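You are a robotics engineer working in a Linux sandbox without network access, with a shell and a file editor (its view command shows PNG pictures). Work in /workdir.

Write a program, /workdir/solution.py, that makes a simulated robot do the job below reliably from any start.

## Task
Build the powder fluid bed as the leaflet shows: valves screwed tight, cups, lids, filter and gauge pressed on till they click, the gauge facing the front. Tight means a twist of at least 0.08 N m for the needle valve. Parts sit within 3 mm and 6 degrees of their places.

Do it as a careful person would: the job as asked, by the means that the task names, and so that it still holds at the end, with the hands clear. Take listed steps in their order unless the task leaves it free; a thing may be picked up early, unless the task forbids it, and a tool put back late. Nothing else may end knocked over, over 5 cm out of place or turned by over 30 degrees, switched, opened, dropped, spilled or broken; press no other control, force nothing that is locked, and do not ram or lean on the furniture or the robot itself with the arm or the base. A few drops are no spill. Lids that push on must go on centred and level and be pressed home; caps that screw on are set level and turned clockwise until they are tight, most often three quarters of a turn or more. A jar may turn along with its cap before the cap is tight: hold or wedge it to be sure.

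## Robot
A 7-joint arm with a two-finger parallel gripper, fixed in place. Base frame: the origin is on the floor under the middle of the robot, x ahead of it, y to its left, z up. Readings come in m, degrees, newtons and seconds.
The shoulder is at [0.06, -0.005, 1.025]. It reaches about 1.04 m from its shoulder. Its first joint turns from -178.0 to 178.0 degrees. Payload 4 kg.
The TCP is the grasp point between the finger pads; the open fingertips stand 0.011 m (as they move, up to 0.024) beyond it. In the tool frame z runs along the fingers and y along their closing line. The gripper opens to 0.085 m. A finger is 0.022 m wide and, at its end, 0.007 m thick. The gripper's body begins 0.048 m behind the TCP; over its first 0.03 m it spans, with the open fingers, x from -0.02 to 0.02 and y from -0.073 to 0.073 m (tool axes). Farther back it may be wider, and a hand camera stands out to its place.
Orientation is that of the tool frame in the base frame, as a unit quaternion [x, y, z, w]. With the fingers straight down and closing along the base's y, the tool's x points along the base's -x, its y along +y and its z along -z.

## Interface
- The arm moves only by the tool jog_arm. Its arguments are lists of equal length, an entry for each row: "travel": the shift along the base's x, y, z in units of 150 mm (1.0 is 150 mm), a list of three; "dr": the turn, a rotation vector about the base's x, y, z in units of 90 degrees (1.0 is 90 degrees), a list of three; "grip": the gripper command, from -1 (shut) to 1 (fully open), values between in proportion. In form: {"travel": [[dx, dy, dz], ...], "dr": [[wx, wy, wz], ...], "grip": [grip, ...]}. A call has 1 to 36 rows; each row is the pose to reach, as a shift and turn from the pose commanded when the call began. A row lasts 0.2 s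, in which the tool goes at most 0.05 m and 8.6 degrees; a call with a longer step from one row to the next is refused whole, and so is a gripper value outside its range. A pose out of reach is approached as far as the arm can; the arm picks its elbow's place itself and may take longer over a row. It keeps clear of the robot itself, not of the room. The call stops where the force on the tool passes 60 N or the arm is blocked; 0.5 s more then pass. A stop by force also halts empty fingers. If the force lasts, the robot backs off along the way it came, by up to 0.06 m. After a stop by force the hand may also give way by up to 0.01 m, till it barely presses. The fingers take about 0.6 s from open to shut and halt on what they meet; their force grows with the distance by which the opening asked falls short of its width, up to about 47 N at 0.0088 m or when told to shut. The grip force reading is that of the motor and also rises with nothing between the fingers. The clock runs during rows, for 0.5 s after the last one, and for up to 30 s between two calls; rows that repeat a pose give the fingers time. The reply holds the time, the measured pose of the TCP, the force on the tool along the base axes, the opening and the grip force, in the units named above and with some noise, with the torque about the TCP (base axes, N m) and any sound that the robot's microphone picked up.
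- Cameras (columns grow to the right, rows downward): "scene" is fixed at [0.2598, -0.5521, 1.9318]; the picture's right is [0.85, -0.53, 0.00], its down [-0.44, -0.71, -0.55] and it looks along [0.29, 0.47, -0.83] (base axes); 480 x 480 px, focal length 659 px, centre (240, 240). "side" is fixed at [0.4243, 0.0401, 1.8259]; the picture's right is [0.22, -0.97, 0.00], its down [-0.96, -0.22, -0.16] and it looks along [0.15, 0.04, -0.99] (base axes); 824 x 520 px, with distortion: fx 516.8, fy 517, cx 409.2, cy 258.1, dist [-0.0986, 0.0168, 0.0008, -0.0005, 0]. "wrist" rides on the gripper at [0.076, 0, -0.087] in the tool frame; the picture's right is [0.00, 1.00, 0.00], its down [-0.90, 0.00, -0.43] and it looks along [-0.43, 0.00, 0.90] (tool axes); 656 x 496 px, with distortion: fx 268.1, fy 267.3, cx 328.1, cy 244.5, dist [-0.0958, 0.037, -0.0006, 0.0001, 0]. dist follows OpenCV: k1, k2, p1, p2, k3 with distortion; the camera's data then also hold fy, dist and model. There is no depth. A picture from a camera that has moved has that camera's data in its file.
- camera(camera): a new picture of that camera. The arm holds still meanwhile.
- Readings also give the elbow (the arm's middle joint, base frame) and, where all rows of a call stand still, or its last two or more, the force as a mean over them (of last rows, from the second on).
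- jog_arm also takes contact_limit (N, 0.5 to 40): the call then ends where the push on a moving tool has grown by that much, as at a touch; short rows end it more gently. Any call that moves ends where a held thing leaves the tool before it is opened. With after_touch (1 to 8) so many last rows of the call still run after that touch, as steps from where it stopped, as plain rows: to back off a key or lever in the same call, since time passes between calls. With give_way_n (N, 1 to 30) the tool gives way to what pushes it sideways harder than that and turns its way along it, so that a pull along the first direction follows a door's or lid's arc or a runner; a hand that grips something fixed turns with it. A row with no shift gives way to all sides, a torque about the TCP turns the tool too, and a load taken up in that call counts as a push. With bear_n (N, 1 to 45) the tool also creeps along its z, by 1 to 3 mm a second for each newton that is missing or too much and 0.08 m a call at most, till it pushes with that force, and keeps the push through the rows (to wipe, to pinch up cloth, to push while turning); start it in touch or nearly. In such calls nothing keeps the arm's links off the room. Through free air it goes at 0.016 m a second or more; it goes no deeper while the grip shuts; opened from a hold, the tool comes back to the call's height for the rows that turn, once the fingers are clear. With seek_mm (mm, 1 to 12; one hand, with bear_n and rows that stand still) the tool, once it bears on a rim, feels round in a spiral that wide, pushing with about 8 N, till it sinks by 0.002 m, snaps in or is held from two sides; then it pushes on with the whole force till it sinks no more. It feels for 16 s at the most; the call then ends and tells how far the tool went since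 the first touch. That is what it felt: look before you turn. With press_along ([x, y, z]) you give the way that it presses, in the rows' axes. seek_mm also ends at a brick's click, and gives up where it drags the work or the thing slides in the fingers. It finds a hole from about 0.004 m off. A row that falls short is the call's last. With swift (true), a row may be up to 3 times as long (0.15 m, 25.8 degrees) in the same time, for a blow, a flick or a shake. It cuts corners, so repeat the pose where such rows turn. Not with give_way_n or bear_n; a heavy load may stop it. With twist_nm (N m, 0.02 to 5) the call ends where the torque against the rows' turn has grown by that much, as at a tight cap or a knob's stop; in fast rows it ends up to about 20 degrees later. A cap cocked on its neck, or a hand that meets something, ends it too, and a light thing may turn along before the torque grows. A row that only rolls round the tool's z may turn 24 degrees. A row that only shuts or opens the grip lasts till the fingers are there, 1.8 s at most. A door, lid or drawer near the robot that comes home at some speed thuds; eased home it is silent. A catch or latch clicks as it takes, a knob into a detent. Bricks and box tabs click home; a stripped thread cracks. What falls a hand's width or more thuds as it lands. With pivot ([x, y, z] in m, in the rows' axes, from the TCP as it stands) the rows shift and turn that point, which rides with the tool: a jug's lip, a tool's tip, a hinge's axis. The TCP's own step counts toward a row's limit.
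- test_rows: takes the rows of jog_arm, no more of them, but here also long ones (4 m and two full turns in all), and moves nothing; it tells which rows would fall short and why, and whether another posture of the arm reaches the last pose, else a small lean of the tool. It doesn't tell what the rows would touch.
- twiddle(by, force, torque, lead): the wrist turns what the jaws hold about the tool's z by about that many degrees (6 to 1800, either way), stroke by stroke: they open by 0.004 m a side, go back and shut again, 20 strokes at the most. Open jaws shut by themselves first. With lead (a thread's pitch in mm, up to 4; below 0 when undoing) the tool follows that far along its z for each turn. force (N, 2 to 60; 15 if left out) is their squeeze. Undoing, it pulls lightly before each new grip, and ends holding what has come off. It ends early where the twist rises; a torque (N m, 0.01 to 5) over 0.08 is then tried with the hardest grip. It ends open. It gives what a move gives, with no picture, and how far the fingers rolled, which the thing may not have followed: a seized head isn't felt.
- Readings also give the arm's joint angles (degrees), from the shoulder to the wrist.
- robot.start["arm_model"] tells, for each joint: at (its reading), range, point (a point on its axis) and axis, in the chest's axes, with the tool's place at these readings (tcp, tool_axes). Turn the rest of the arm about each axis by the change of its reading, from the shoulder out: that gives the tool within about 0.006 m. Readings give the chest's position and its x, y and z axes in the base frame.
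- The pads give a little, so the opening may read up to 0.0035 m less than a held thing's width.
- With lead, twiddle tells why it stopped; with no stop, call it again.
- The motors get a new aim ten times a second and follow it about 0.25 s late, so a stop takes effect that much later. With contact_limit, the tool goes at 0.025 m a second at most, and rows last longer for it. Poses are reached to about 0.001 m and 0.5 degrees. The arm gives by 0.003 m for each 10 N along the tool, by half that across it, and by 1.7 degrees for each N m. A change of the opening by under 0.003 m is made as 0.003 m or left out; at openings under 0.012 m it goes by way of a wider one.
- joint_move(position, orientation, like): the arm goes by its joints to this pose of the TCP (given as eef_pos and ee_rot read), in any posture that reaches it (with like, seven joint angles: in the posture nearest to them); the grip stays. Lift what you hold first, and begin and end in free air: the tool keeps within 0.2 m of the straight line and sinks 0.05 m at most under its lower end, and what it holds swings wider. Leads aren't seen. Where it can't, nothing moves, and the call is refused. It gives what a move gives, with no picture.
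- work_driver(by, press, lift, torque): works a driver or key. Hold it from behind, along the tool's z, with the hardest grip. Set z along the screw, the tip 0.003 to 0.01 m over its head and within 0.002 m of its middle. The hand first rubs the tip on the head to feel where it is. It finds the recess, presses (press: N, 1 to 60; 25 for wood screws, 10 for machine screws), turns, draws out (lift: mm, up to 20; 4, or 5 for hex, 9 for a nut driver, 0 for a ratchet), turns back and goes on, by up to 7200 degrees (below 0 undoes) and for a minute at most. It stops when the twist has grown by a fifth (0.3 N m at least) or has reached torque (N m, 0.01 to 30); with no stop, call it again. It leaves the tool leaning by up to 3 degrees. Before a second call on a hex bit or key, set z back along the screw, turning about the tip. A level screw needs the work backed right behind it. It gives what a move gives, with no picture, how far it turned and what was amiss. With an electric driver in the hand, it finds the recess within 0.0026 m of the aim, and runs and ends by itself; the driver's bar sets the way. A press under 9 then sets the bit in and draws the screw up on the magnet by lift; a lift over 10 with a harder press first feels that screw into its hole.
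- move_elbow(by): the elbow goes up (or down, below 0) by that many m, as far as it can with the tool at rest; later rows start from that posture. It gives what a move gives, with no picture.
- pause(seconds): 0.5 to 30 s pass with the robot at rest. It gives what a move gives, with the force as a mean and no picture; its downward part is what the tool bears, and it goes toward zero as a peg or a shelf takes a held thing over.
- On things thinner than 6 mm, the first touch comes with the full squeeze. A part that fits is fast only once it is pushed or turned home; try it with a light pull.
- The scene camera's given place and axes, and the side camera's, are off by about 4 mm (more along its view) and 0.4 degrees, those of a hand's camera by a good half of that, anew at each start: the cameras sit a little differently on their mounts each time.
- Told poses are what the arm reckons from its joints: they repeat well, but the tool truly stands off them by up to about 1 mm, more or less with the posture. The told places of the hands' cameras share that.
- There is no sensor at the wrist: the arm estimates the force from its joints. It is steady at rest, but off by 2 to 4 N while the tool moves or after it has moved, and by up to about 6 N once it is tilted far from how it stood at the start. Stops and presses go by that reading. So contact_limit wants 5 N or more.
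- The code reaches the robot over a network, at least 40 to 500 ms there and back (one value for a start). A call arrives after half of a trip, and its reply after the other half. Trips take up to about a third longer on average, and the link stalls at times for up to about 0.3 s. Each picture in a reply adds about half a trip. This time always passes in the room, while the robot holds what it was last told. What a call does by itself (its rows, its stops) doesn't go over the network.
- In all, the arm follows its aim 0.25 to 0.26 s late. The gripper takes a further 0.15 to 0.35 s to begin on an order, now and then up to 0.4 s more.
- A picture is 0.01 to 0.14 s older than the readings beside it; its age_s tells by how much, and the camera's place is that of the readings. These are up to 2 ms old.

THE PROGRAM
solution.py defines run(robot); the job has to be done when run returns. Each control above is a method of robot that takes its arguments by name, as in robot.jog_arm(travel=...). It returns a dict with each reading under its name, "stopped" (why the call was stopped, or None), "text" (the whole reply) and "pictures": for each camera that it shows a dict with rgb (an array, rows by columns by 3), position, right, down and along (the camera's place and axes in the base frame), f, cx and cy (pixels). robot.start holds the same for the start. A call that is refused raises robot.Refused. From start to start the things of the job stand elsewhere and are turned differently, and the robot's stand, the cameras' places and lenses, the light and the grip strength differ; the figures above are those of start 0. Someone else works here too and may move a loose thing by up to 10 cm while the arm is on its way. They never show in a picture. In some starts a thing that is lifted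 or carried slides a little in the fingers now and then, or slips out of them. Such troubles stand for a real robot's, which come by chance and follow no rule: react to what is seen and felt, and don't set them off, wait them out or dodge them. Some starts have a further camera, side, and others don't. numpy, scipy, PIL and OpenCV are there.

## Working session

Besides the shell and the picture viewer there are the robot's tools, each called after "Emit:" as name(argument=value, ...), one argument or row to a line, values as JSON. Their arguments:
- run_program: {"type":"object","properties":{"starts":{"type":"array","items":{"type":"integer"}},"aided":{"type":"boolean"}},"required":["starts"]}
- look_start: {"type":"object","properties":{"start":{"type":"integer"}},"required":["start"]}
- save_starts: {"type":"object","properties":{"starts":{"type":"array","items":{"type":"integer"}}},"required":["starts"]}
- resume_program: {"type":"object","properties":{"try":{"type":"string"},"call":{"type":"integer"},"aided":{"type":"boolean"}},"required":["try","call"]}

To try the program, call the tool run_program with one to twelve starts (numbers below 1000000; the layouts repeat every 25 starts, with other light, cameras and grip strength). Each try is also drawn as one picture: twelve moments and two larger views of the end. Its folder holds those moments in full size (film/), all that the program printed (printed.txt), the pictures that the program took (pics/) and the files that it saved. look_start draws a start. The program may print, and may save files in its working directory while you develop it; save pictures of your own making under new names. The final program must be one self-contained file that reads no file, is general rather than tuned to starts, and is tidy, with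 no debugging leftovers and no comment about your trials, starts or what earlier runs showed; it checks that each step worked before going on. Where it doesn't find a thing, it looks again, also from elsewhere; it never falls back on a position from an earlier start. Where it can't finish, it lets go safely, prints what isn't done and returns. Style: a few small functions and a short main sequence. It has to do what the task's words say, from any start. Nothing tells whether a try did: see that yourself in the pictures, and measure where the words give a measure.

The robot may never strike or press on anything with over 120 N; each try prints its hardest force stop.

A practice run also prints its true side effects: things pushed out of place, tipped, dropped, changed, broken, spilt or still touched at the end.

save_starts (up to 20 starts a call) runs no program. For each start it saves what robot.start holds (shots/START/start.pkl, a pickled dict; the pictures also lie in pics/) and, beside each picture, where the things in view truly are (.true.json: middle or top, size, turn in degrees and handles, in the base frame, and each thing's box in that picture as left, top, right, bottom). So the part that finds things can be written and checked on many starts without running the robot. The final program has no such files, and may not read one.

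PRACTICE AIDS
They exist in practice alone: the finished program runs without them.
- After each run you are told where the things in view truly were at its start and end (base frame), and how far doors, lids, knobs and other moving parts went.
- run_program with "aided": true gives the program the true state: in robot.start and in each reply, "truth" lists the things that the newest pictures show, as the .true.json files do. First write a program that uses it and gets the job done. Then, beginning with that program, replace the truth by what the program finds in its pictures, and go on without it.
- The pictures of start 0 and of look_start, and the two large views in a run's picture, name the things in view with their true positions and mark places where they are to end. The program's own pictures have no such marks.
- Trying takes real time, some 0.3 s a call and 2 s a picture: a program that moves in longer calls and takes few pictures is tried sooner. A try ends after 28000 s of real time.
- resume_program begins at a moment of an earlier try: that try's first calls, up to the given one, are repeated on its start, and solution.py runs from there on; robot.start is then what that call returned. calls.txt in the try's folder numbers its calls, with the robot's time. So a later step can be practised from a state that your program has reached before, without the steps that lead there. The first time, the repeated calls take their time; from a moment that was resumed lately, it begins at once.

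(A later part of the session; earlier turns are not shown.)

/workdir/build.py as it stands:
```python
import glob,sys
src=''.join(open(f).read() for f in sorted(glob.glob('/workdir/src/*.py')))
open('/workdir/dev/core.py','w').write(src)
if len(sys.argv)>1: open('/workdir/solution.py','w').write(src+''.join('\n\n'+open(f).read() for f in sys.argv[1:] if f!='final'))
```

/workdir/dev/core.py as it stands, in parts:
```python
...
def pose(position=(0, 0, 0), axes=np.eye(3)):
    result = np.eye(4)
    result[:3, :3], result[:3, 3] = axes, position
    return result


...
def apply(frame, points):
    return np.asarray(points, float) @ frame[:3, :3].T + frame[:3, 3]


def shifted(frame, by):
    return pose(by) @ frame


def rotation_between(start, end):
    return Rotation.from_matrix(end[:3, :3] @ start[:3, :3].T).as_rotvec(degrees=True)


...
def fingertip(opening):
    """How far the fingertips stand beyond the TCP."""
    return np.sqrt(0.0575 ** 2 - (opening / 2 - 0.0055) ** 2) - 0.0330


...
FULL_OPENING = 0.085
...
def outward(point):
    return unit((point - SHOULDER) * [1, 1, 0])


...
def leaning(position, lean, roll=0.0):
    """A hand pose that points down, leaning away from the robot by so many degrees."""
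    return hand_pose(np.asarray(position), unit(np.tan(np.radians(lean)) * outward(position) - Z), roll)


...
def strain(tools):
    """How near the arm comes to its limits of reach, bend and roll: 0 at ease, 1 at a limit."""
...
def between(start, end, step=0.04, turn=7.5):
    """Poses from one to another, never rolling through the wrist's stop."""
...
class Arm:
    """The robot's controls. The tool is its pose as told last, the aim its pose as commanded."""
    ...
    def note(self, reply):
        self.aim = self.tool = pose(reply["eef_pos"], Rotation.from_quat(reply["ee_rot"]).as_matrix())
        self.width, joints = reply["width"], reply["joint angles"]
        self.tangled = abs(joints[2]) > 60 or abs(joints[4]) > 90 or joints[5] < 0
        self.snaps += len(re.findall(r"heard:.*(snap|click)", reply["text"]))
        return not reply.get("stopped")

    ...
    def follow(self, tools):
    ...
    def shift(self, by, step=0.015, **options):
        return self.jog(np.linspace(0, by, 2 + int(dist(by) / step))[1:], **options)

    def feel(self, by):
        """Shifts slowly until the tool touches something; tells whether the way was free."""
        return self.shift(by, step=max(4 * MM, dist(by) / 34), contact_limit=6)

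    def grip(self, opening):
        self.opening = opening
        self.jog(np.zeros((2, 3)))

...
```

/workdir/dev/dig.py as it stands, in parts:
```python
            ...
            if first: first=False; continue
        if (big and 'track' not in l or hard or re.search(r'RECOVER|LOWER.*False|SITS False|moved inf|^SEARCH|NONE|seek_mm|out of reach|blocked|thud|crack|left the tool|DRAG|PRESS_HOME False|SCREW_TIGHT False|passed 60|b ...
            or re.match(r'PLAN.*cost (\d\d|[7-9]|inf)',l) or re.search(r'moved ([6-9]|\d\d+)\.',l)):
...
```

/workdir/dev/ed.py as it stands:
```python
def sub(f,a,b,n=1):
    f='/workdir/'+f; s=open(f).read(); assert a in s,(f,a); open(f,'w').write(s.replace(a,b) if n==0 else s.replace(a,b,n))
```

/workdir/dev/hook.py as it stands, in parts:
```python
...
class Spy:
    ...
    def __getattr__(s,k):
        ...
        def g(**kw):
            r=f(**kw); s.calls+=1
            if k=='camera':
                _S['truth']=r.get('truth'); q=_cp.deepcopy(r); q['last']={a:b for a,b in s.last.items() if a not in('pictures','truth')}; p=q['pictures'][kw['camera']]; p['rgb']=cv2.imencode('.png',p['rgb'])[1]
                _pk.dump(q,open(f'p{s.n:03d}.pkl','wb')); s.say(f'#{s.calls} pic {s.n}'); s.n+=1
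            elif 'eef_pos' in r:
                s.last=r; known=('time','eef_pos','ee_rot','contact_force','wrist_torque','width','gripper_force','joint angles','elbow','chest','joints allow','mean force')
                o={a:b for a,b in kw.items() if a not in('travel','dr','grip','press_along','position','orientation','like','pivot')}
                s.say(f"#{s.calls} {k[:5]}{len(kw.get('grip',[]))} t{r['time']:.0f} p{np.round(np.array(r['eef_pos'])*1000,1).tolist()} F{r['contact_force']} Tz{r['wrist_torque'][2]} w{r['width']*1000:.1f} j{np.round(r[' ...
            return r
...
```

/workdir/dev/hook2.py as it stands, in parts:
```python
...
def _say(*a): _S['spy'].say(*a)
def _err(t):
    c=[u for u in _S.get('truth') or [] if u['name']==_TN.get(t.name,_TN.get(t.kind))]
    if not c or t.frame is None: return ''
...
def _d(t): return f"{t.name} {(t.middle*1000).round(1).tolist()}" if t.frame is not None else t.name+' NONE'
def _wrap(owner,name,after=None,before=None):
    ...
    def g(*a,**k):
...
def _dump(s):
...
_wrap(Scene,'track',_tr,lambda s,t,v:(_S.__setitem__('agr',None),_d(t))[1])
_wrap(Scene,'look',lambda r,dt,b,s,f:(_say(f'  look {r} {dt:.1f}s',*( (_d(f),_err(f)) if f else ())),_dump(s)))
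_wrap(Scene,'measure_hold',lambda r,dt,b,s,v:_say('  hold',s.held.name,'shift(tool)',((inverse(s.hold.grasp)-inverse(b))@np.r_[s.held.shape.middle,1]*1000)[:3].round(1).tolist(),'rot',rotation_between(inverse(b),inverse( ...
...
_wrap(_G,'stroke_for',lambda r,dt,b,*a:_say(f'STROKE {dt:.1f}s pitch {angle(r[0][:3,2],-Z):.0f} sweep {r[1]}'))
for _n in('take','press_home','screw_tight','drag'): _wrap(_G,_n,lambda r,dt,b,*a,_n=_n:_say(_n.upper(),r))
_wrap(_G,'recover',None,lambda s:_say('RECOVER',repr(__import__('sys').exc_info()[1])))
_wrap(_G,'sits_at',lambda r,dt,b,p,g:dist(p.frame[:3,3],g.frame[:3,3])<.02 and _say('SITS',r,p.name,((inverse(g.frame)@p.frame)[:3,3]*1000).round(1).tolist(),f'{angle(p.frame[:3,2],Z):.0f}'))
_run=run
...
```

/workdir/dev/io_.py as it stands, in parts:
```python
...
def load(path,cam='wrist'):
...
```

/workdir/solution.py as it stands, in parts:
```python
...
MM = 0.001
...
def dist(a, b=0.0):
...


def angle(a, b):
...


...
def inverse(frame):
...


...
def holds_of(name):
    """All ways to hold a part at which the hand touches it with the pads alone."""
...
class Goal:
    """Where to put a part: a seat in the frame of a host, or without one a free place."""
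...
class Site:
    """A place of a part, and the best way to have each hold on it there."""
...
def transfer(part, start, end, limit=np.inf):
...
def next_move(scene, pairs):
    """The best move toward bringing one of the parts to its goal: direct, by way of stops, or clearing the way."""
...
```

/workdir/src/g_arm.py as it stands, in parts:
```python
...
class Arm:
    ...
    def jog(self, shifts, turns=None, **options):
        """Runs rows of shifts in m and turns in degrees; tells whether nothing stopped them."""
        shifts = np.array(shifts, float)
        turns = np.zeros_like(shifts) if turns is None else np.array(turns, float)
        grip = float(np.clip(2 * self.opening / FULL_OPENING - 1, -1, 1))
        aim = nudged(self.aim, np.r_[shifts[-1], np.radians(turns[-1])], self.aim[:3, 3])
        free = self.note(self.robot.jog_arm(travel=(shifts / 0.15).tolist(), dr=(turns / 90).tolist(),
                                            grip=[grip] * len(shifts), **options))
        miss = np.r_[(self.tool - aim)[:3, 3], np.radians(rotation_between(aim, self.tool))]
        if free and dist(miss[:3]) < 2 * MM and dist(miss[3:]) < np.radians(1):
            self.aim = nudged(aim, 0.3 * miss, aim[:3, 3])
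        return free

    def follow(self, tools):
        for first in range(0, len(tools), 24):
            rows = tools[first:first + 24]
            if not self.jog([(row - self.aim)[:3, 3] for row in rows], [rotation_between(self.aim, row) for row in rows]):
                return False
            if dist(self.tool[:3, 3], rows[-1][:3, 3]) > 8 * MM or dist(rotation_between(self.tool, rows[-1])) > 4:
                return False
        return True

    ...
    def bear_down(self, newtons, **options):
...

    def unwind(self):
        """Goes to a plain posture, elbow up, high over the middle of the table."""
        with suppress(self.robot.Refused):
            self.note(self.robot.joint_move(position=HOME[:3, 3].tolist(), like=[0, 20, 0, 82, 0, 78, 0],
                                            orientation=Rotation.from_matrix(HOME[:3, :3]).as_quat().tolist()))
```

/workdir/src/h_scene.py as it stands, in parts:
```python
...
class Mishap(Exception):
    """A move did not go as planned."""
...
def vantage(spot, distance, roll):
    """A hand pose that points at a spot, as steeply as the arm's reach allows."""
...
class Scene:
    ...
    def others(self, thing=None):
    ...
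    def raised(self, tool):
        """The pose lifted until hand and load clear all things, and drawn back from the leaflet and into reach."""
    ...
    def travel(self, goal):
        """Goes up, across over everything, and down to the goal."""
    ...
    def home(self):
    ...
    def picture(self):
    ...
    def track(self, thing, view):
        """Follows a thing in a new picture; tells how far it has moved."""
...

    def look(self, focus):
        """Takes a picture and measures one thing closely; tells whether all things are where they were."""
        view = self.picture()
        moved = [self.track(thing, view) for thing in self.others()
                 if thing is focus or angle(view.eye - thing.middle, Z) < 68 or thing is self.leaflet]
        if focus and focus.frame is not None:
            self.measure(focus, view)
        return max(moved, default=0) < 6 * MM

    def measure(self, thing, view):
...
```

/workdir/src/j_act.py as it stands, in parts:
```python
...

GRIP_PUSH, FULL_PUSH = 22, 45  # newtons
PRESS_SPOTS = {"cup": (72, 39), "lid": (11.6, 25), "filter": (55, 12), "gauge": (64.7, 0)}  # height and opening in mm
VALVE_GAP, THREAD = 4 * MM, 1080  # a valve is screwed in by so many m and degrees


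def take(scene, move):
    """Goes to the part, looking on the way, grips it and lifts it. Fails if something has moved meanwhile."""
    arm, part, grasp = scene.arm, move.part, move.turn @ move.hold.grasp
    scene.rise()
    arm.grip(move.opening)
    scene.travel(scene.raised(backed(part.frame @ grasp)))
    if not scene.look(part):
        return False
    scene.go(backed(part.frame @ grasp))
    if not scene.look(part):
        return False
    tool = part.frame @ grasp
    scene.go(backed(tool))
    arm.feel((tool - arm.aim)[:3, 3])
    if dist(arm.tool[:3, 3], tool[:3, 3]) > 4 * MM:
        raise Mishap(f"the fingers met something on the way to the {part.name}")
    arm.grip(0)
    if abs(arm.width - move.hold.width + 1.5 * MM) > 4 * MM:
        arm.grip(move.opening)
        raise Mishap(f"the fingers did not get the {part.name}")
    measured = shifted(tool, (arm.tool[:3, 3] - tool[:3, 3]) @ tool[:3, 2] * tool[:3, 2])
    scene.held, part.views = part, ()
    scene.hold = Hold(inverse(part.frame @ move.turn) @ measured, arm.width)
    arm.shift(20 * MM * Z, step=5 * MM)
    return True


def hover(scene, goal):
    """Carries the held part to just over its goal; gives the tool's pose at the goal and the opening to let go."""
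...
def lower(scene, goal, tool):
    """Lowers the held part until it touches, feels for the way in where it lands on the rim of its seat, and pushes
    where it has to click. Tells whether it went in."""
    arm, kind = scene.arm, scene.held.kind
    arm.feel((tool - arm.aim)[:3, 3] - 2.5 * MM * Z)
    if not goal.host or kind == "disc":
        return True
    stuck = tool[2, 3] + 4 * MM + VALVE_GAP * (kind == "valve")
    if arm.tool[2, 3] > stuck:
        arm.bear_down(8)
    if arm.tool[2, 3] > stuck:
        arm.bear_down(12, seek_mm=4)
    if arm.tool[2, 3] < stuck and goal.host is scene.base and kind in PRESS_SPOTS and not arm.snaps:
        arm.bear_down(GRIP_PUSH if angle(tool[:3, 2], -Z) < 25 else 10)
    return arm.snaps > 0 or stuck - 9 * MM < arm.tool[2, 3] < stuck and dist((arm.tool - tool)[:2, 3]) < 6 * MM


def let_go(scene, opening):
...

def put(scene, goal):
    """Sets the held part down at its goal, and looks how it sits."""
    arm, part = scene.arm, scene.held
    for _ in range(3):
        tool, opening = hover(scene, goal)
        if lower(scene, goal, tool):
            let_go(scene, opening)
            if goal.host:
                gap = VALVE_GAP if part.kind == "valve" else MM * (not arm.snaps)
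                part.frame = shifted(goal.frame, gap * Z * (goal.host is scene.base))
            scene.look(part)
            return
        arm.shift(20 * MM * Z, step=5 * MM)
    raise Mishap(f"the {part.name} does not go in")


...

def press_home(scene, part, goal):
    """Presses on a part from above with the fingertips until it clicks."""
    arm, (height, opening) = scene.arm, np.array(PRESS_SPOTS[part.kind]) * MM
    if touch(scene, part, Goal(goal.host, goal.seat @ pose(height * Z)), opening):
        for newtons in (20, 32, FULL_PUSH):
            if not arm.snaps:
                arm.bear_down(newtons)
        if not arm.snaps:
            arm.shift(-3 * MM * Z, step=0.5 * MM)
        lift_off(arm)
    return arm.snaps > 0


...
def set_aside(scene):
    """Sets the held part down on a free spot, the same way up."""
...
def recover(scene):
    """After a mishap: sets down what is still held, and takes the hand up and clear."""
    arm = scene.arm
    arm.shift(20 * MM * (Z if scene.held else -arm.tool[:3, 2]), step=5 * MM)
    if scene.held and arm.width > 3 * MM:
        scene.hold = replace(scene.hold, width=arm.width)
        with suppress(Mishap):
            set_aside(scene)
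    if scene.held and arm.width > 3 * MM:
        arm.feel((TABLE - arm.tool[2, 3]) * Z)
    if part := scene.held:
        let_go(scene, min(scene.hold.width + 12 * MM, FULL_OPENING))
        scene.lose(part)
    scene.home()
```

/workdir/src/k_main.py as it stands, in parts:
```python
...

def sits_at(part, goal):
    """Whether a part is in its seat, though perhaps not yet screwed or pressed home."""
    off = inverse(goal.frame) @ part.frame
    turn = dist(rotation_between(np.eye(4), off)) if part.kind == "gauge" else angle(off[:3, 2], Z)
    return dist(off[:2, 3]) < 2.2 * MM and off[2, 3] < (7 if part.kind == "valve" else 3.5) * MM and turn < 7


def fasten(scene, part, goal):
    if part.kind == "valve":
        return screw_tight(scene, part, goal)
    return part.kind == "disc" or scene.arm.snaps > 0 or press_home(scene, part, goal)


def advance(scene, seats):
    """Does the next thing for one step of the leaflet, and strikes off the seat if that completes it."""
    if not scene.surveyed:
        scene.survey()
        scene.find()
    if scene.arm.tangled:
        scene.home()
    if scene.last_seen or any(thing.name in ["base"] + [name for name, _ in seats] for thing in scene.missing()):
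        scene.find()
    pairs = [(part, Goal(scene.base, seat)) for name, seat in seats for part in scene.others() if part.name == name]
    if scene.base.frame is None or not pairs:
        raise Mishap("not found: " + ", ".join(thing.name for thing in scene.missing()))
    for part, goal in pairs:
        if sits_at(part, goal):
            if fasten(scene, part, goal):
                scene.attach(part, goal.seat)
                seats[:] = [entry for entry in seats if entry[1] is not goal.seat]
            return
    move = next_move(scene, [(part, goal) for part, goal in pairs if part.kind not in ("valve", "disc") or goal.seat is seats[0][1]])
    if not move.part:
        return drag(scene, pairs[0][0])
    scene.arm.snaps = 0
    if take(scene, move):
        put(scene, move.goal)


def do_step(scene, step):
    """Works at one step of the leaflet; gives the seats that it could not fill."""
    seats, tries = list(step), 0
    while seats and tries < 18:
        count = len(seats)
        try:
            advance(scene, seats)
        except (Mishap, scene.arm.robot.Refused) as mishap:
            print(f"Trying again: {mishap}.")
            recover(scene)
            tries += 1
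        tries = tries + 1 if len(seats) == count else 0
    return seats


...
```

View /workdir/v/a.png

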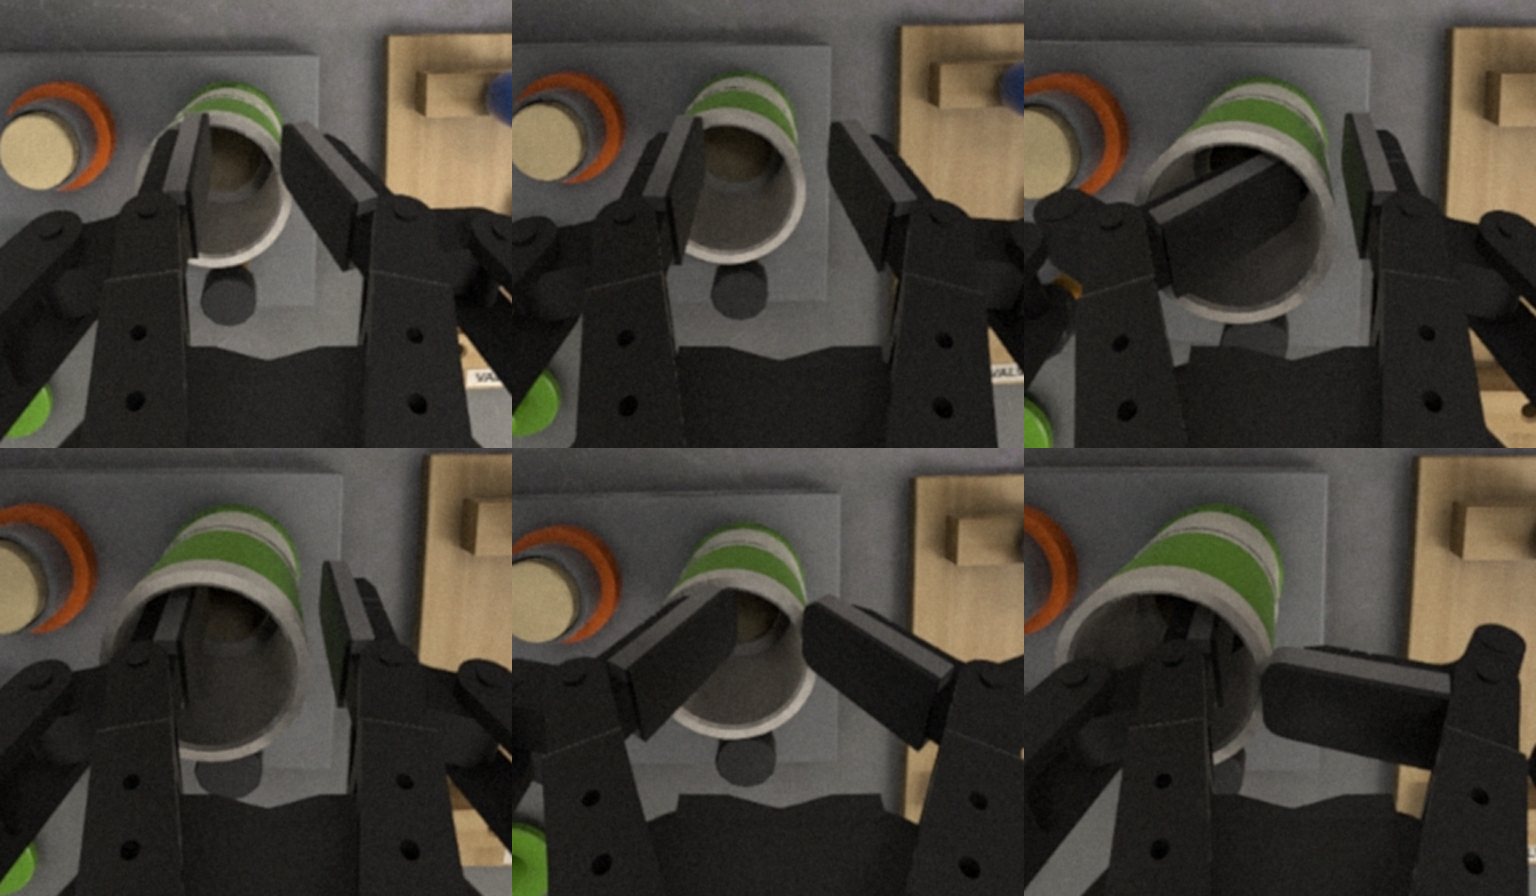

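```bash
cd /workdir
cat > dev/x_press.py <<'E'
def run(robot):
    arm=Arm(robot); arm.opening=.039; t0=arm.tool.copy(); ref=[t0]
    def rep(tag,r):
        arm.note(r); print(tag,((arm.tool-ref[0])[:3,3]*1000).round(1),rotation_between(ref[0],arm.tool).round(1),r['contact_force'],round(r['width']*1000,1),r['stopped'],'snap' if 'snap' in r['text'] else '')
    def bear(n,**o):
        g=2*arm.opening/FULL_OPENING-1
        rep(f'{n} {o}',robot.jog_arm(travel=[[0,0,0]]*10,dr=[[0,0,0]]*10,grip=[g]*10,bear_n=n,press_along=[0,0,-1],**o))
    top=apply(t0,[0,0,fingertip(.039)]); top=np.array([.7705,-.1375,.847]); print('tip',apply(t0,[0,0,fingertip(.039)]),apply(t0,[-.011,0,fingertip(.039)]),apply(t0,[.011,0,fingertip(.039)]))
    arm.shift(.02*Z,step=.005); arm.grip(0)
    out=outward(top); spot=top-.0226*out
    tool=leaning(spot,7); tool=tool@pose([.006,0,-fingertip(0)]); print('strain',strain(tool))
    arm.follow(between(arm.aim,shifted(tool,.008*Z))); robot.camera(camera='wrist'); arm.feel(-.014*Z); ref[0]=arm.tool.copy(); print(((arm.tool-tool)[:3,3]*1000).round(1))
    for n in (16,20,24,28,32,38,45):
        bear(n,give_way_n=3)
        if n in (20,45): robot.camera(camera='wrist')
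    arm.shift(.04*Z,step=.005)
E
python3 build.py dev/x_press.py
```

```text
(no output)
```

Emit:
resume_program(
  try="016_start65",
  call=436,
)

```text
start 65: the program ran to its end; ended at 939 s after 15 calls; force stops 0; side effects: none; picture: runs/018_start65/film.png
truly, at the start (base frame, m): fluid bed base middle [0.754, -0.02, 0.765], turned -97.0 degrees; porous disc middle [0.612, 0.355, 0.763], turned 9.0 degrees; porous disc middle [0.623, 0.29, 0.763], turned 9.0 degrees; porous disc middle [0.633, 0.224, 0.763], turned 9.0 degrees; powder cup middle [0.755, 0.223, 0.777], turned -75.0 degrees; cup lid middle [0.689, -0.314, 0.765], turned -96.0 degrees; needle valve middle [0.597, -0.264, 0.767], turned -151.0 degrees; powder cup middle [0.747, 0.371, 0.788], turned -81.0 degrees; cup lid middle [0.683, -0.379, 0.765], turned -96.0 degrees; needle valve middle [0.62, -0.306, 0.772], turned -96.0 degrees; powder cup middle [0.698, 0.302, 0.788], turned -81.0 degrees; cup lid middle [0.696, -0.248, 0.765], turned -96.0 degrees; needle valve middle [0.614, -0.366, 0.772], turned -96.0 degrees; air gauge middle [0.762, -0.366, 0.787], turned -96.0 degrees; air filter middle [0.772, -0.277, 0.788], turned -96.0 degrees; cup and disc board middle [0.69, 0.3, 0.749], turned -81.0 degrees
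truly, at the end (base frame, m): fluid bed base middle [0.754, -0.02, 0.765], turned -97.0 degrees; porous disc middle [0.779, -0.053, 0.791], turned -32.0 degrees; porous disc middle [0.769, -0.137, 0.791], turned 147.0 degrees; porous disc middle [0.79, 0.031, 0.791], turned -3.0 degrees; powder cup middle [0.758, 0.224, 0.777], turned 0.0 degrees; cup lid middle [0.689, -0.314, 0.765], turned -96.0 degrees; needle valve middle [0.7, -0.129, 0.783], turned 85.0 degrees; powder cup middle [0.747, 0.371, 0.788], turned -81.0 degrees; cup lid middle [0.683, -0.379, 0.765], turned -96.0 degrees; needle valve middle [0.71, -0.045, 0.783], turned -79.0 degrees; powder cup middle [0.769, -0.138, 0.812], turned -125.0 degrees; cup lid middle [0.61, 0.026, 0.753], turned -65.0 degrees; needle valve middle [0.721, 0.04, 0.783], turned -43.0 degrees; air gauge middle [0.762, -0.367, 0.787], turned -96.0 degrees; air filter middle [0.772, -0.277, 0.788], turned -96.0 degrees; valve and lid board middle [0.687, -0.314, 0.753], turned -96.0 degrees
tip [ 0.77947998 -0.13994252  0.85071524] [ 0.7689479  -0.1385723   0.84785208] [ 0.79001207 -0.14131274  0.8535784 ]
strain 0.25786480404786805
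[ 0.2 -0.1  1.3]
16 {'give_way_n': 3} [-0.9  0.1 -0.8] [-0.2 -0.7 -0. ] [-4.1, 0.8, 15.5] 0.0 None 
20 {'give_way_n': 3} [-3.5  1.4 -2. ] [ 0.3 -0.1  0. ] [-4.4, 1.0, 19.5] 0.0 None 
24 {'give_way_n': 3} [-3.7  1.6 -2.2] [0.4 0.5 0.1] [-3.8, 1.8, 23.6] 0.0 None 
28 {'give_way_n': 3} [-4.3  1.6 -2.3] [ 0.2  0.9 -0.2] [-3.7, 1.0, 28.0] 0.0 None 
32 {'give_way_n': 3} [-5.8  0.8 -2.7] [ 0.7  2.9 -0.6] [-3.2, 0.2, 32.5] 0.0 None 
38 {'give_way_n': 3} [-6.3  0.7 -3. ] [ 1.3  4.6 -0.4] [-2.1, -0.2, 37.1] 0.0 None 
45 {'give_way_n': 3} [-6.  -0.4 -2.2] [ 1.2  5.3 -0.4] [-1.0, -0.7, 2.8] 0.0 stopped in row 10: the arm was blocked; the commanded pose is now the measured one
```

```bash
cd /workdir; cat > dev/x_press.py <<'E'
def run(robot):
    arm=Arm(robot); arm.opening=.039; t0=arm.tool.copy(); ref=[t0]
    def rep(tag,r):
        arm.note(r); print(tag,((arm.tool-ref[0])[:3,3]*1000).round(1),rotation_between(ref[0],arm.tool).round(1),r['contact_force'],round(r['width']*1000,1),r['stopped'],'snap' if 'snap' in r['text'] else '')
    def bear(n,**o):
        g=2*arm.opening/FULL_OPENING-1
        rep(f'{n} {o}',robot.jog_arm(travel=[[0,0,0]]*10,dr=[[0,0,0]]*10,grip=[g]*10,bear_n=n,press_along=[0,0,-1],**o))
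    top=np.array([.7695,-.1385,.847])
    arm.shift(.02*Z,step=.005); arm.grip(.062)
    for depth in (.018,.030,.041):
        tool=leaning(top-depth*Z,8); tool=tool@pose([0,0,-fingertip(.049)]); print('depth',depth,'strain',strain(tool))
        arm.follow(between(arm.aim,tool@pose(-.01*Z))); arm.feel((tool-arm.aim)[:3,3]); arm.grip(0); ref[0]=arm.tool.copy(); print(((arm.tool-tool)[:3,3]*1000).round(1),arm.width)
        for n in (22,26,30,34,38,43):
            bear(n,give_way_n=3)
            if arm.tool[2,3]<ref[0][2,3]-.008: break
        robot.camera(camera='wrist'); arm.grip(.062); arm.shift(.02*Z,step=.005)
    arm.shift(.04*Z,step=.005)
E
python3 build.py dev/x_press.py
```

```text
(no output)
```

Emit:
resume_program(
  try="016_start65",
  call=436,
)

```text
start 65: the program ran to its end; ended at 990 s after 39 calls; force stops 0; side effects: none; picture: runs/019_start65/film.png
truly, at the start (base frame, m): fluid bed base middle [0.754, -0.02, 0.765], turned -97.0 degrees; porous disc middle [0.612, 0.355, 0.763], turned 9.0 degrees; porous disc middle [0.623, 0.29, 0.763], turned 9.0 degrees; porous disc middle [0.633, 0.224, 0.763], turned 9.0 degrees; powder cup middle [0.755, 0.223, 0.777], turned -75.0 degrees; cup lid middle [0.689, -0.314, 0.765], turned -96.0 degrees; needle valve middle [0.597, -0.264, 0.767], turned -151.0 degrees; powder cup middle [0.747, 0.371, 0.788], turned -81.0 degrees; cup lid middle [0.683, -0.379, 0.765], turned -96.0 degrees; needle valve middle [0.62, -0.306, 0.772], turned -96.0 degrees; powder cup middle [0.698, 0.302, 0.788], turned -81.0 degrees; cup lid middle [0.696, -0.248, 0.765], turned -96.0 degrees; needle valve middle [0.614, -0.366, 0.772], turned -96.0 degrees; air gauge middle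 [0.762, -0.366, 0.787], turned -96.0 degrees; air filter middle [0.772, -0.277, 0.788], turned -96.0 degrees; cup and disc board middle [0.69, 0.3, 0.749], turned -81.0 degrees
truly, at the end (base frame, m): fluid bed base middle [0.754, -0.019, 0.765], turned -97.0 degrees; porous disc middle [0.779, -0.053, 0.791], turned -32.0 degrees; porous disc middle [0.769, -0.137, 0.791], turned 147.0 degrees; porous disc middle [0.79, 0.031, 0.791], turned -3.0 degrees; powder cup middle [0.758, 0.224, 0.777], turned 0.0 degrees; cup lid middle [0.689, -0.314, 0.765], turned -96.0 degrees; needle valve middle [0.7, -0.129, 0.783], turned 85.0 degrees; powder cup middle [0.747, 0.371, 0.788], turned -81.0 degrees; cup lid middle [0.683, -0.379, 0.765], turned -96.0 degrees; needle valve middle [0.71, -0.044, 0.783], turned -79.0 degrees; powder cup middle [0.769, -0.137, 0.81], turned -124.0 degrees; cup lid middle [0.61, 0.026, 0.753], turned -65.0 degrees; needle valve middle [0.721, 0.04, 0.783], turned -43.0 degrees; air gauge middle [0.762, -0.367, 0.787], turned -96.0 degrees; air filter middle [0.772, -0.277, 0.788], turned -96.0 degrees; valve and lid board middle [0.687, -0.314, 0.753], turned -96.0 degrees
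depth 0.018 strain 0.36153359545548974
[-0.1  0.  -0.4] 0.0493
22 {'give_way_n': 3} [ 1.9  0.5 -1. ] [-0.3 -0.7  0.2] [-2.4, 1.3, 21.7] 49.0 None 
26 {'give_way_n': 3} [ 1.7  0.7 -1.4] [-0.4 -0.9  0.1] [-2.0, 0.9, 26.0] 49.0 None 
30 {'give_way_n': 3} [ 0.1  0.9 -2.4] [ 0.1 -1.2  0.5] [-2.1, 1.4, 29.4] 49.0 None snap
34 {'give_way_n': 3} [ 0.   0.9 -2.4] [ 0.1 -1.4  0.5] [-2.2, 1.0, 33.4] 49.0 None 
38 {'give_way_n': 3} [ 0.   0.9 -2.5] [-0.1 -1.6  0.6] [-3.1, 1.1, 3.0] 49.0 stopped in row 10: the arm was blocked; the commanded pose is now the measured one 
43 {'give_way_n': 3} [ -0.7   1.3 -16.4] [-0.5 -3.2  0.9] [1.8, 0.0, 28.1] 49.0 None 
depth 0.03 strain 0.3210061520703401
[0.7 1.  0.5] 0.049
22 {'give_way_n': 3} [-0.1  0.  -0.1] [-0.1 -0.3 -0. ] [0.0, 3.1, 21.7] 49.0 None 
26 {'give_way_n': 3} [-0.2  0.  -0.1] [-0.2 -0.6 -0. ] [0.7, 2.2, 25.5] 49.0 None 
30 {'give_way_n': 3} [-0.3  0.  -0.1] [-0.2 -0.7 -0. ] [2.1, 1.1, 29.3] 49.0 None 
34 {'give_way_n': 3} [-0.3  0.  -0.2] [-0.3 -0.9 -0. ] [-0.2, 1.5, 34.1] 49.0 None 
38 {'give_way_n': 3} [-0.4  0.  -0.3] [-0.3 -1.5  0.1] [0.7, 1.2, 37.5] 49.0 None 
43 {'give_way_n': 3} [ -1.4   0.1 -16.8] [-0.1 -2.2  0.6] [0.3, 2.0, 0.5] 49.0 stopped in row 10: the arm was blocked; the commanded pose is now the measured one 
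depth 0.041 strain 0.2871600810502656
[ 0.3  1.4 -0.5] 0.049
22 {'give_way_n': 3} [-0.3  0.1 -0.1] [-0.2 -1.   0.1] [-4.2, 2.1, 21.8] 49.0 None 
26 {'give_way_n': 3} [-0.5  0.1 -0.2] [-0.3 -1.5  0.1] [-3.0, 1.2, 25.8] 49.0 None 
30 {'give_way_n': 3} [-0.5  0.1 -0.2] [-0.3 -1.7  0.1] [-3.3, 1.7, 29.9] 49.0 None 
34 {'give_way_n': 3} [-0.8  0.  -0.2] [-0.4 -2.   0.1] [-1.7, 0.6, 33.3] 49.0 None 
38 {'give_way_n': 3} [-0.9  0.1 -0.2] [-0.6 -2.4  0.2] [-3.7, 0.5, 37.6] 49.0 None 
43 {'give_way_n': 3} [-0.5 -0.5 -6.3] [ 0.  -2.2  0.2] [-2.9, 1.6, 2.4] 50.3 stopped in row 10: the arm was blocked; the commanded pose is now the measured one
```

```bash
cd /workdir
cp -r src dev/src_016
python3 - <<'E'
import sys; sys.path.insert(0,'dev')
from ed import sub
# refusals count as stops
sub('src/g_arm.py','''        free = self.note(self.robot.jog_arm(travel=(shifts / 0.15).tolist(), dr=(turns / 90).tolist(),
                                            grip=[grip] * len(shifts), **options))
''','''        try:
            free = self.note(self.robot.jog_arm(travel=(shifts / 0.15).tolist(), dr=(turns / 90).tolist(),
                                                grip=[grip] * len(shifts), **options))
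        except self.robot.Refused:
            return False
''')
sub('src/g_arm.py','''            if not self.jog([(row - self.aim)[:3, 3] for row in rows], [rotation_between(self.aim, row) for row in rows]):
                return False
''','''            shifts, turns = zip(*(((row - self.aim)[:3, 3], rotation_between(self.aim, row)) for row in rows))
            if not self.jog(shifts, turns):
                return False
''')
sub('src/g_arm.py','''    def unwind(self):''','''    def push(self, most):
        """Bears down harder and harder, up to so many newtons, until there is a click."""
        for newtons in (22, 30, 38, 45):
            if not self.snaps:
                self.bear_down(min(newtons, most))
            if newtons >= most:
                break

    def unwind(self):''')
sub('src/h_scene.py','''    def look(self, focus):
        """Takes a picture and measures one thing closely; tells whether all things are where they were."""
        view = self.picture()
        moved = [self.track(thing, view) for thing in self.others()
                 if thing is focus or angle(view.eye - thing.middle, Z) < 68 or thing is self.leaflet]
        if focus and focus.frame is not None:
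            self.measure(focus, view)
        return max(moved, default=0) < 6 * MM
''','''    def look(self, *focus):
        """Takes a picture and measures some things closely; tells whether all things are where they were."""
        view = self.picture()
        stayed = [self.track(thing, view) < (6 if thing.small or thing in (self.base, *focus) else 20) * MM
                  for thing in self.others()
                  if thing in (self.leaflet, *focus) or angle(view.eye - thing.middle, Z) < 68]
        for thing in self.others():
            if thing in focus:
                self.measure(thing, view)
        return all(stayed)
''')
sub('src/j_act.py','''GRIP_PUSH, FULL_PUSH = 22, 45  # newtons
PRESS_SPOTS = {"cup": (72, 39), "lid": (11.6, 25), "filter": (55, 12), "gauge": (64.7, 0)}  # height and opening in mm
''','''FULL_PUSH = 45
GRIP_PUSH = {"cup": FULL_PUSH, "lid": 22, "filter": 22, "gauge": 22}  # newtons to push with while holding a part
PRESS_SPOTS = {"lid": (11.6, 25), "filter": (55, 12), "gauge": (64.7, 0)}  # height and opening in mm
''')
sub('src/j_act.py','''def take(scene, move):
    """Goes to the part, looking on the way, grips it and lifts it. Fails if something has moved meanwhile."""
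''','''def sits_at(part, goal):
    """Whether a part is in its seat, though perhaps not yet screwed or pressed home."""
    if part.frame is None or goal.host.frame is None:
        return False
    off = inverse(goal.frame) @ part.frame
    turn = dist(rotation_between(np.eye(4), off)) if part.kind == "gauge" else angle(off[:3, 2], Z)
    return dist(off[:2, 3]) < 2.2 * MM and off[2, 3] < (7 if part.kind == "valve" else 3.5) * MM and turn < 7


def take(scene, move):
    """Goes to the part, looking on the way, and grips it. Fails if something has moved meanwhile."""
''')
sub('src/j_act.py','''    arm.shift(20 * MM * Z, step=5 * MM)
    return True


def hover''','''    return True


def hover''')
sub('src/j_act.py','''    if arm.tool[2, 3] < stuck and goal.host is scene.base and kind in PRESS_SPOTS and not arm.snaps:
        arm.bear_down(GRIP_PUSH if angle(tool[:3, 2], -Z) < 25 else 10)
''','''    if arm.tool[2, 3] < stuck and goal.host is scene.base and kind in GRIP_PUSH:
        arm.push(GRIP_PUSH[kind] if angle(tool[:3, 2], -Z) < 25 else 10)
''')
sub('src/j_act.py','''    """Sets the held part down at its goal, and looks how it sits."""
    arm, part = scene.arm, scene.held
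    for _ in range(3):
        tool, opening = hover(scene, goal)
        if lower(scene, goal, tool):
            let_go(scene, opening)
            if goal.host:
                gap = VALVE_GAP if part.kind == "valve" else MM * (not arm.snaps)
                part.frame = shifted(goal.frame, gap * Z * (goal.host is scene.base))
            scene.look(part)
            return
        arm.shift(20 * MM * Z, step=5 * MM)
    raise Mishap(f"the {part.name} does not go in")
''','''    """Lifts the held part and sets it down at its goal."""
    for _ in range(3):
        scene.arm.shift(20 * MM * Z, step=5 * MM)
        tool, opening = hover(scene, goal)
        if lower(scene, goal, tool):
            return leave(scene, goal, opening)
    raise Mishap(f"the {scene.held.name} does not go in")
''')
sub('src/j_act.py','''def put(scene, goal):''','''def leave(scene, goal, opening):
    """Lets go of the held part at its goal and looks how it sits, in case of doubt also from above."""
    part, on_base = scene.held, goal.host is scene.base
    let_go(scene, opening)
    if goal.host:
        gap = VALVE_GAP if part.kind == "valve" else MM * (not scene.arm.snaps)
        part.frame = shifted(goal.frame, gap * Z * on_base)
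    above = scene.raised(vantage(part.middle, 0.06, 0))
    scene.look(part)
    if on_base and not sits_at(part, goal):
        scene.travel(above)
        scene.look(scene.base, part)


def put(scene, goal):''')
sub('src/j_act.py','''def press_home(scene, part, goal):''','''def push_home(scene, cup, goal):
    """Grips a seated cup from above and pushes it down until it clicks."""
    site = Site(scene, cup, goal, [hold for hold in holds_of(cup.name) if angle(hold.grasp[:3, 2], -Z) < 40])
    move = transfer(cup, Site(scene, cup, Goal(None, cup.frame), site.holds), site)
    if not move.part:
        raise Mishap(f"the hand cannot get at the {cup.name}")
    if take(scene, move):
        scene.arm.push(FULL_PUSH)
        leave(scene, goal, move.opening)
    return scene.arm.snaps > 0 and sits_at(cup, goal)


def press_home(scene, part, goal):''')
sub('src/j_act.py','''        for newtons in (20, 32, FULL_PUSH):
            if not arm.snaps:
                arm.bear_down(newtons)
''','''        arm.push(FULL_PUSH)
''')
sub('src/j_act.py','''    arm.shift(20 * MM * (Z if scene.held else -arm.tool[:3, 2]), step=5 * MM)
    if scene.held and arm.width > 3 * MM:
        scene.hold = replace(scene.hold, width=arm.width)
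        with suppress(Mishap):
            set_aside(scene)
''','''    arm.shift(20 * MM * (Z if scene.held else -arm.tool[:3, 2]), step=5 * MM)
    if scene.held and arm.width > 3 * MM:
        scene.hold = replace(scene.hold, width=arm.width)
        with suppress(Exception):
            set_aside(scene)
''')
s=open('src/k_main.py').read()
a=s.index('def sits_at'); b=s.index('def fasten')
s=s[:a]+s[b:]
open('src/k_main.py','w').write(s)
sub('src/k_main.py','''    return part.kind == "disc" or scene.arm.snaps > 0 or press_home(scene, part, goal)
''','''    if part.kind == "disc" or scene.arm.snaps:
        return True
    return push_home(scene, part, goal) if part.kind == "cup" else press_home(scene, part, goal)
''')
sub('src/k_main.py','''        except (Mishap, scene.arm.robot.Refused) as mishap:
''','''        except Exception as mishap:
''')
sub('src/k_main.py','''    move = next_move(scene, [(part, goal) for part, goal in pairs if part.kind not in ("valve", "disc") or goal.seat is seats[0][1]])
''','''    alike = len({name for name, _ in seats}) == 1
    move = next_move(scene, [(part, goal) for part, goal in pairs if not alike or goal.seat is seats[0][1]])
''')
sub('dev/hook2.py',"_wrap(Scene,'look',lambda r,dt,b,s,f:(_say(f'  look {r} {dt:.1f}s',*( (_d(f),_err(f)) if f else ())),_dump(s)))","_wrap(Scene,'look',lambda r,dt,b,s,*F:(_say(f'  look {r} {dt:.1f}s',*(x for f in F if f for x in (_d(f),_err(f)))),_dump(s)))")
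sub('dev/hook2.py',"('take','press_home',","('take','push_home','press_home',")
sub('dev/hook2.py',"lambda r,dt,b,p,g:dist(","lambda r,dt,b,p,g:p.frame is not None and g.host.frame is not None and dist(")
sub('dev/hook2.py',"_say('RECOVER',repr(__import__('sys').exc_info()[1]))","_say('RECOVER',repr(__import__('sys').exc_info()[1]),'' if isinstance(__import__('sys').exc_info()[1],Mishap) else __import__('traceback').format_exc())")
sub('dev/dig.py',"PRESS_HOME False","PRESS_HOME False|PUSH_HOME")
E
awk 'length>120{print FILENAME": "FNR": "length}' src/*.py; python3 build.py dev/hook.py dev/hook2.py; python3 -c "import ast;ast.parse(open('/workdir/solution.py').read())"; df -h /workdir | tail -1; du -sh runs
```

```text
src/f_find.py: 30: 125
src/i_plan.py: 10: 126
src/i_plan.py: 18: 122
src/i_plan.py: 43: 122
src/i_plan.py: 76: 132
src/i_plan.py: 183: 122
src/j_act.py: 191: 122
/dev/vda        252G  3.8G   78G   5% /
2.3G	runs
```

```bash
cd /workdir; cat > dev/t_end.py <<'E'
import sys,glob,pickle,numpy as np
for d in sorted(sum([glob.glob(f'/workdir/runs/{r}*') for r in sys.argv[1:]],[])):
    g=b=None
    for f in sorted(glob.glob(d+'/p[0-9][0-9][0-9].pkl'))[::-1][:14]:
        T=pickle.load(open(f,'rb')).get('truth') or []
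        for t in T:
            if t['name']=='air gauge' and g is None: g=t
            if t['name']=='fluid bed base' and b is None: b=t
    if g and b: print(d[-11:],g['centre'],g['turn_deg'] if 'turn_deg' in g else {k:v for k,v in g.items() if 'turn' in k or 'yaw' in k},{k:v for k,v in b.items() if 'turn' in k or 'yaw' in k})
E
python3 dev/t_end.py 014 015 016; grep -h "SITS.*gauge" runs/01[456]*/log.txt | head -30
```

```text
014_start25 [0.796, 0.158, 0.8] {'yaw': -145.0} {'yaw': -144.0}
014_start26 [0.816, 0.091, 0.755] {'yaw': 92.0} {'yaw': -95.0}
014_start27 [0.505, 0.009, 0.8] {'yaw': -1.0} {'yaw': -1.0}
014_start29 [0.543, 0.149, 0.8] {'yaw': -39.0} {'yaw': -39.0}
014_start31 [0.662, -0.328, 0.787] {'yaw': -80.0} {'yaw': -165.0}
014_start32 [0.735, -0.311, 0.787] {'yaw': -89.0} {'yaw': -87.0}
015_start53 [0.769, -0.024, 0.8] {'yaw': 148.0} {'yaw': 149.0}
015_start55 [0.484, 0.021, 0.799] {'yaw': -34.0} {'yaw': -35.0}
015_start58 [0.713, 0.209, 0.8] {'yaw': -92.0} {'yaw': -93.0}
015_start59 [0.591, 0.104, 0.799] {'yaw': -5.0} {'yaw': -6.0}
015_start60 [0.807, 0.036, 0.8] {'yaw': -167.0} {'yaw': -167.0}
015_start61 [0.745, -0.168, 0.787] {'yaw': -65.0} {'yaw': -12.0}
016_start62 [0.714, 0.134, 0.799] {'yaw': -88.0} {'yaw': -89.0}
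016_start63 [0.545, 0.016, 0.8] {'yaw': 10.0} {'yaw': 10.0}
016_start64 [0.749, -0.181, 0.8] {'yaw': 174.0} {'yaw': 174.0}
016_start65 [0.803, 0.104, 0.8] {'yaw': -98.0} {'yaw': -98.0}
016_start66 [0.64, 0.273, 0.8] {'yaw': -77.0} {'yaw': -77.0}
016_start67 [0.709, 0.184, 0.8] {'yaw': -89.0} {'yaw': -90.0}
SITS True gauge [0.0, 0.7, 0.4] 0
SITS True gauge [-0.5, 1.0, 1.4] 0
SITS True gauge [-0.5, -0.0, 0.4] 0
SITS True gauge [-0.1, -0.5, 0.2] 0
SITS True gauge [0.1, 0.2, -0.8] 0
SITS True gauge [0.8, 0.7, 0.8] 0
SITS True gauge [0.2, 0.2, 0.8] 0
SITS True gauge [-0.3, -0.3, 0.6] 0
SITS True gauge [-0.1, -0.1, 0.5] 0
SITS True gauge [-0.2, -0.2, 0.2] 0
SITS True gauge [-0.4, -0.2, 0.8] 0
SITS True gauge [1.3, -1.0, -0.5] 0
SITS True gauge [0.8, -0.7, -0.4] 0
SITS True gauge [-0.4, -0.2, -0.5] 0
SITS True gauge [0.5, -0.0, -0.2] 0
SITS True gauge [-0.6, -0.5, 0.0] 0
SITS True gauge [1.3, -0.8, -0.1] 0
```

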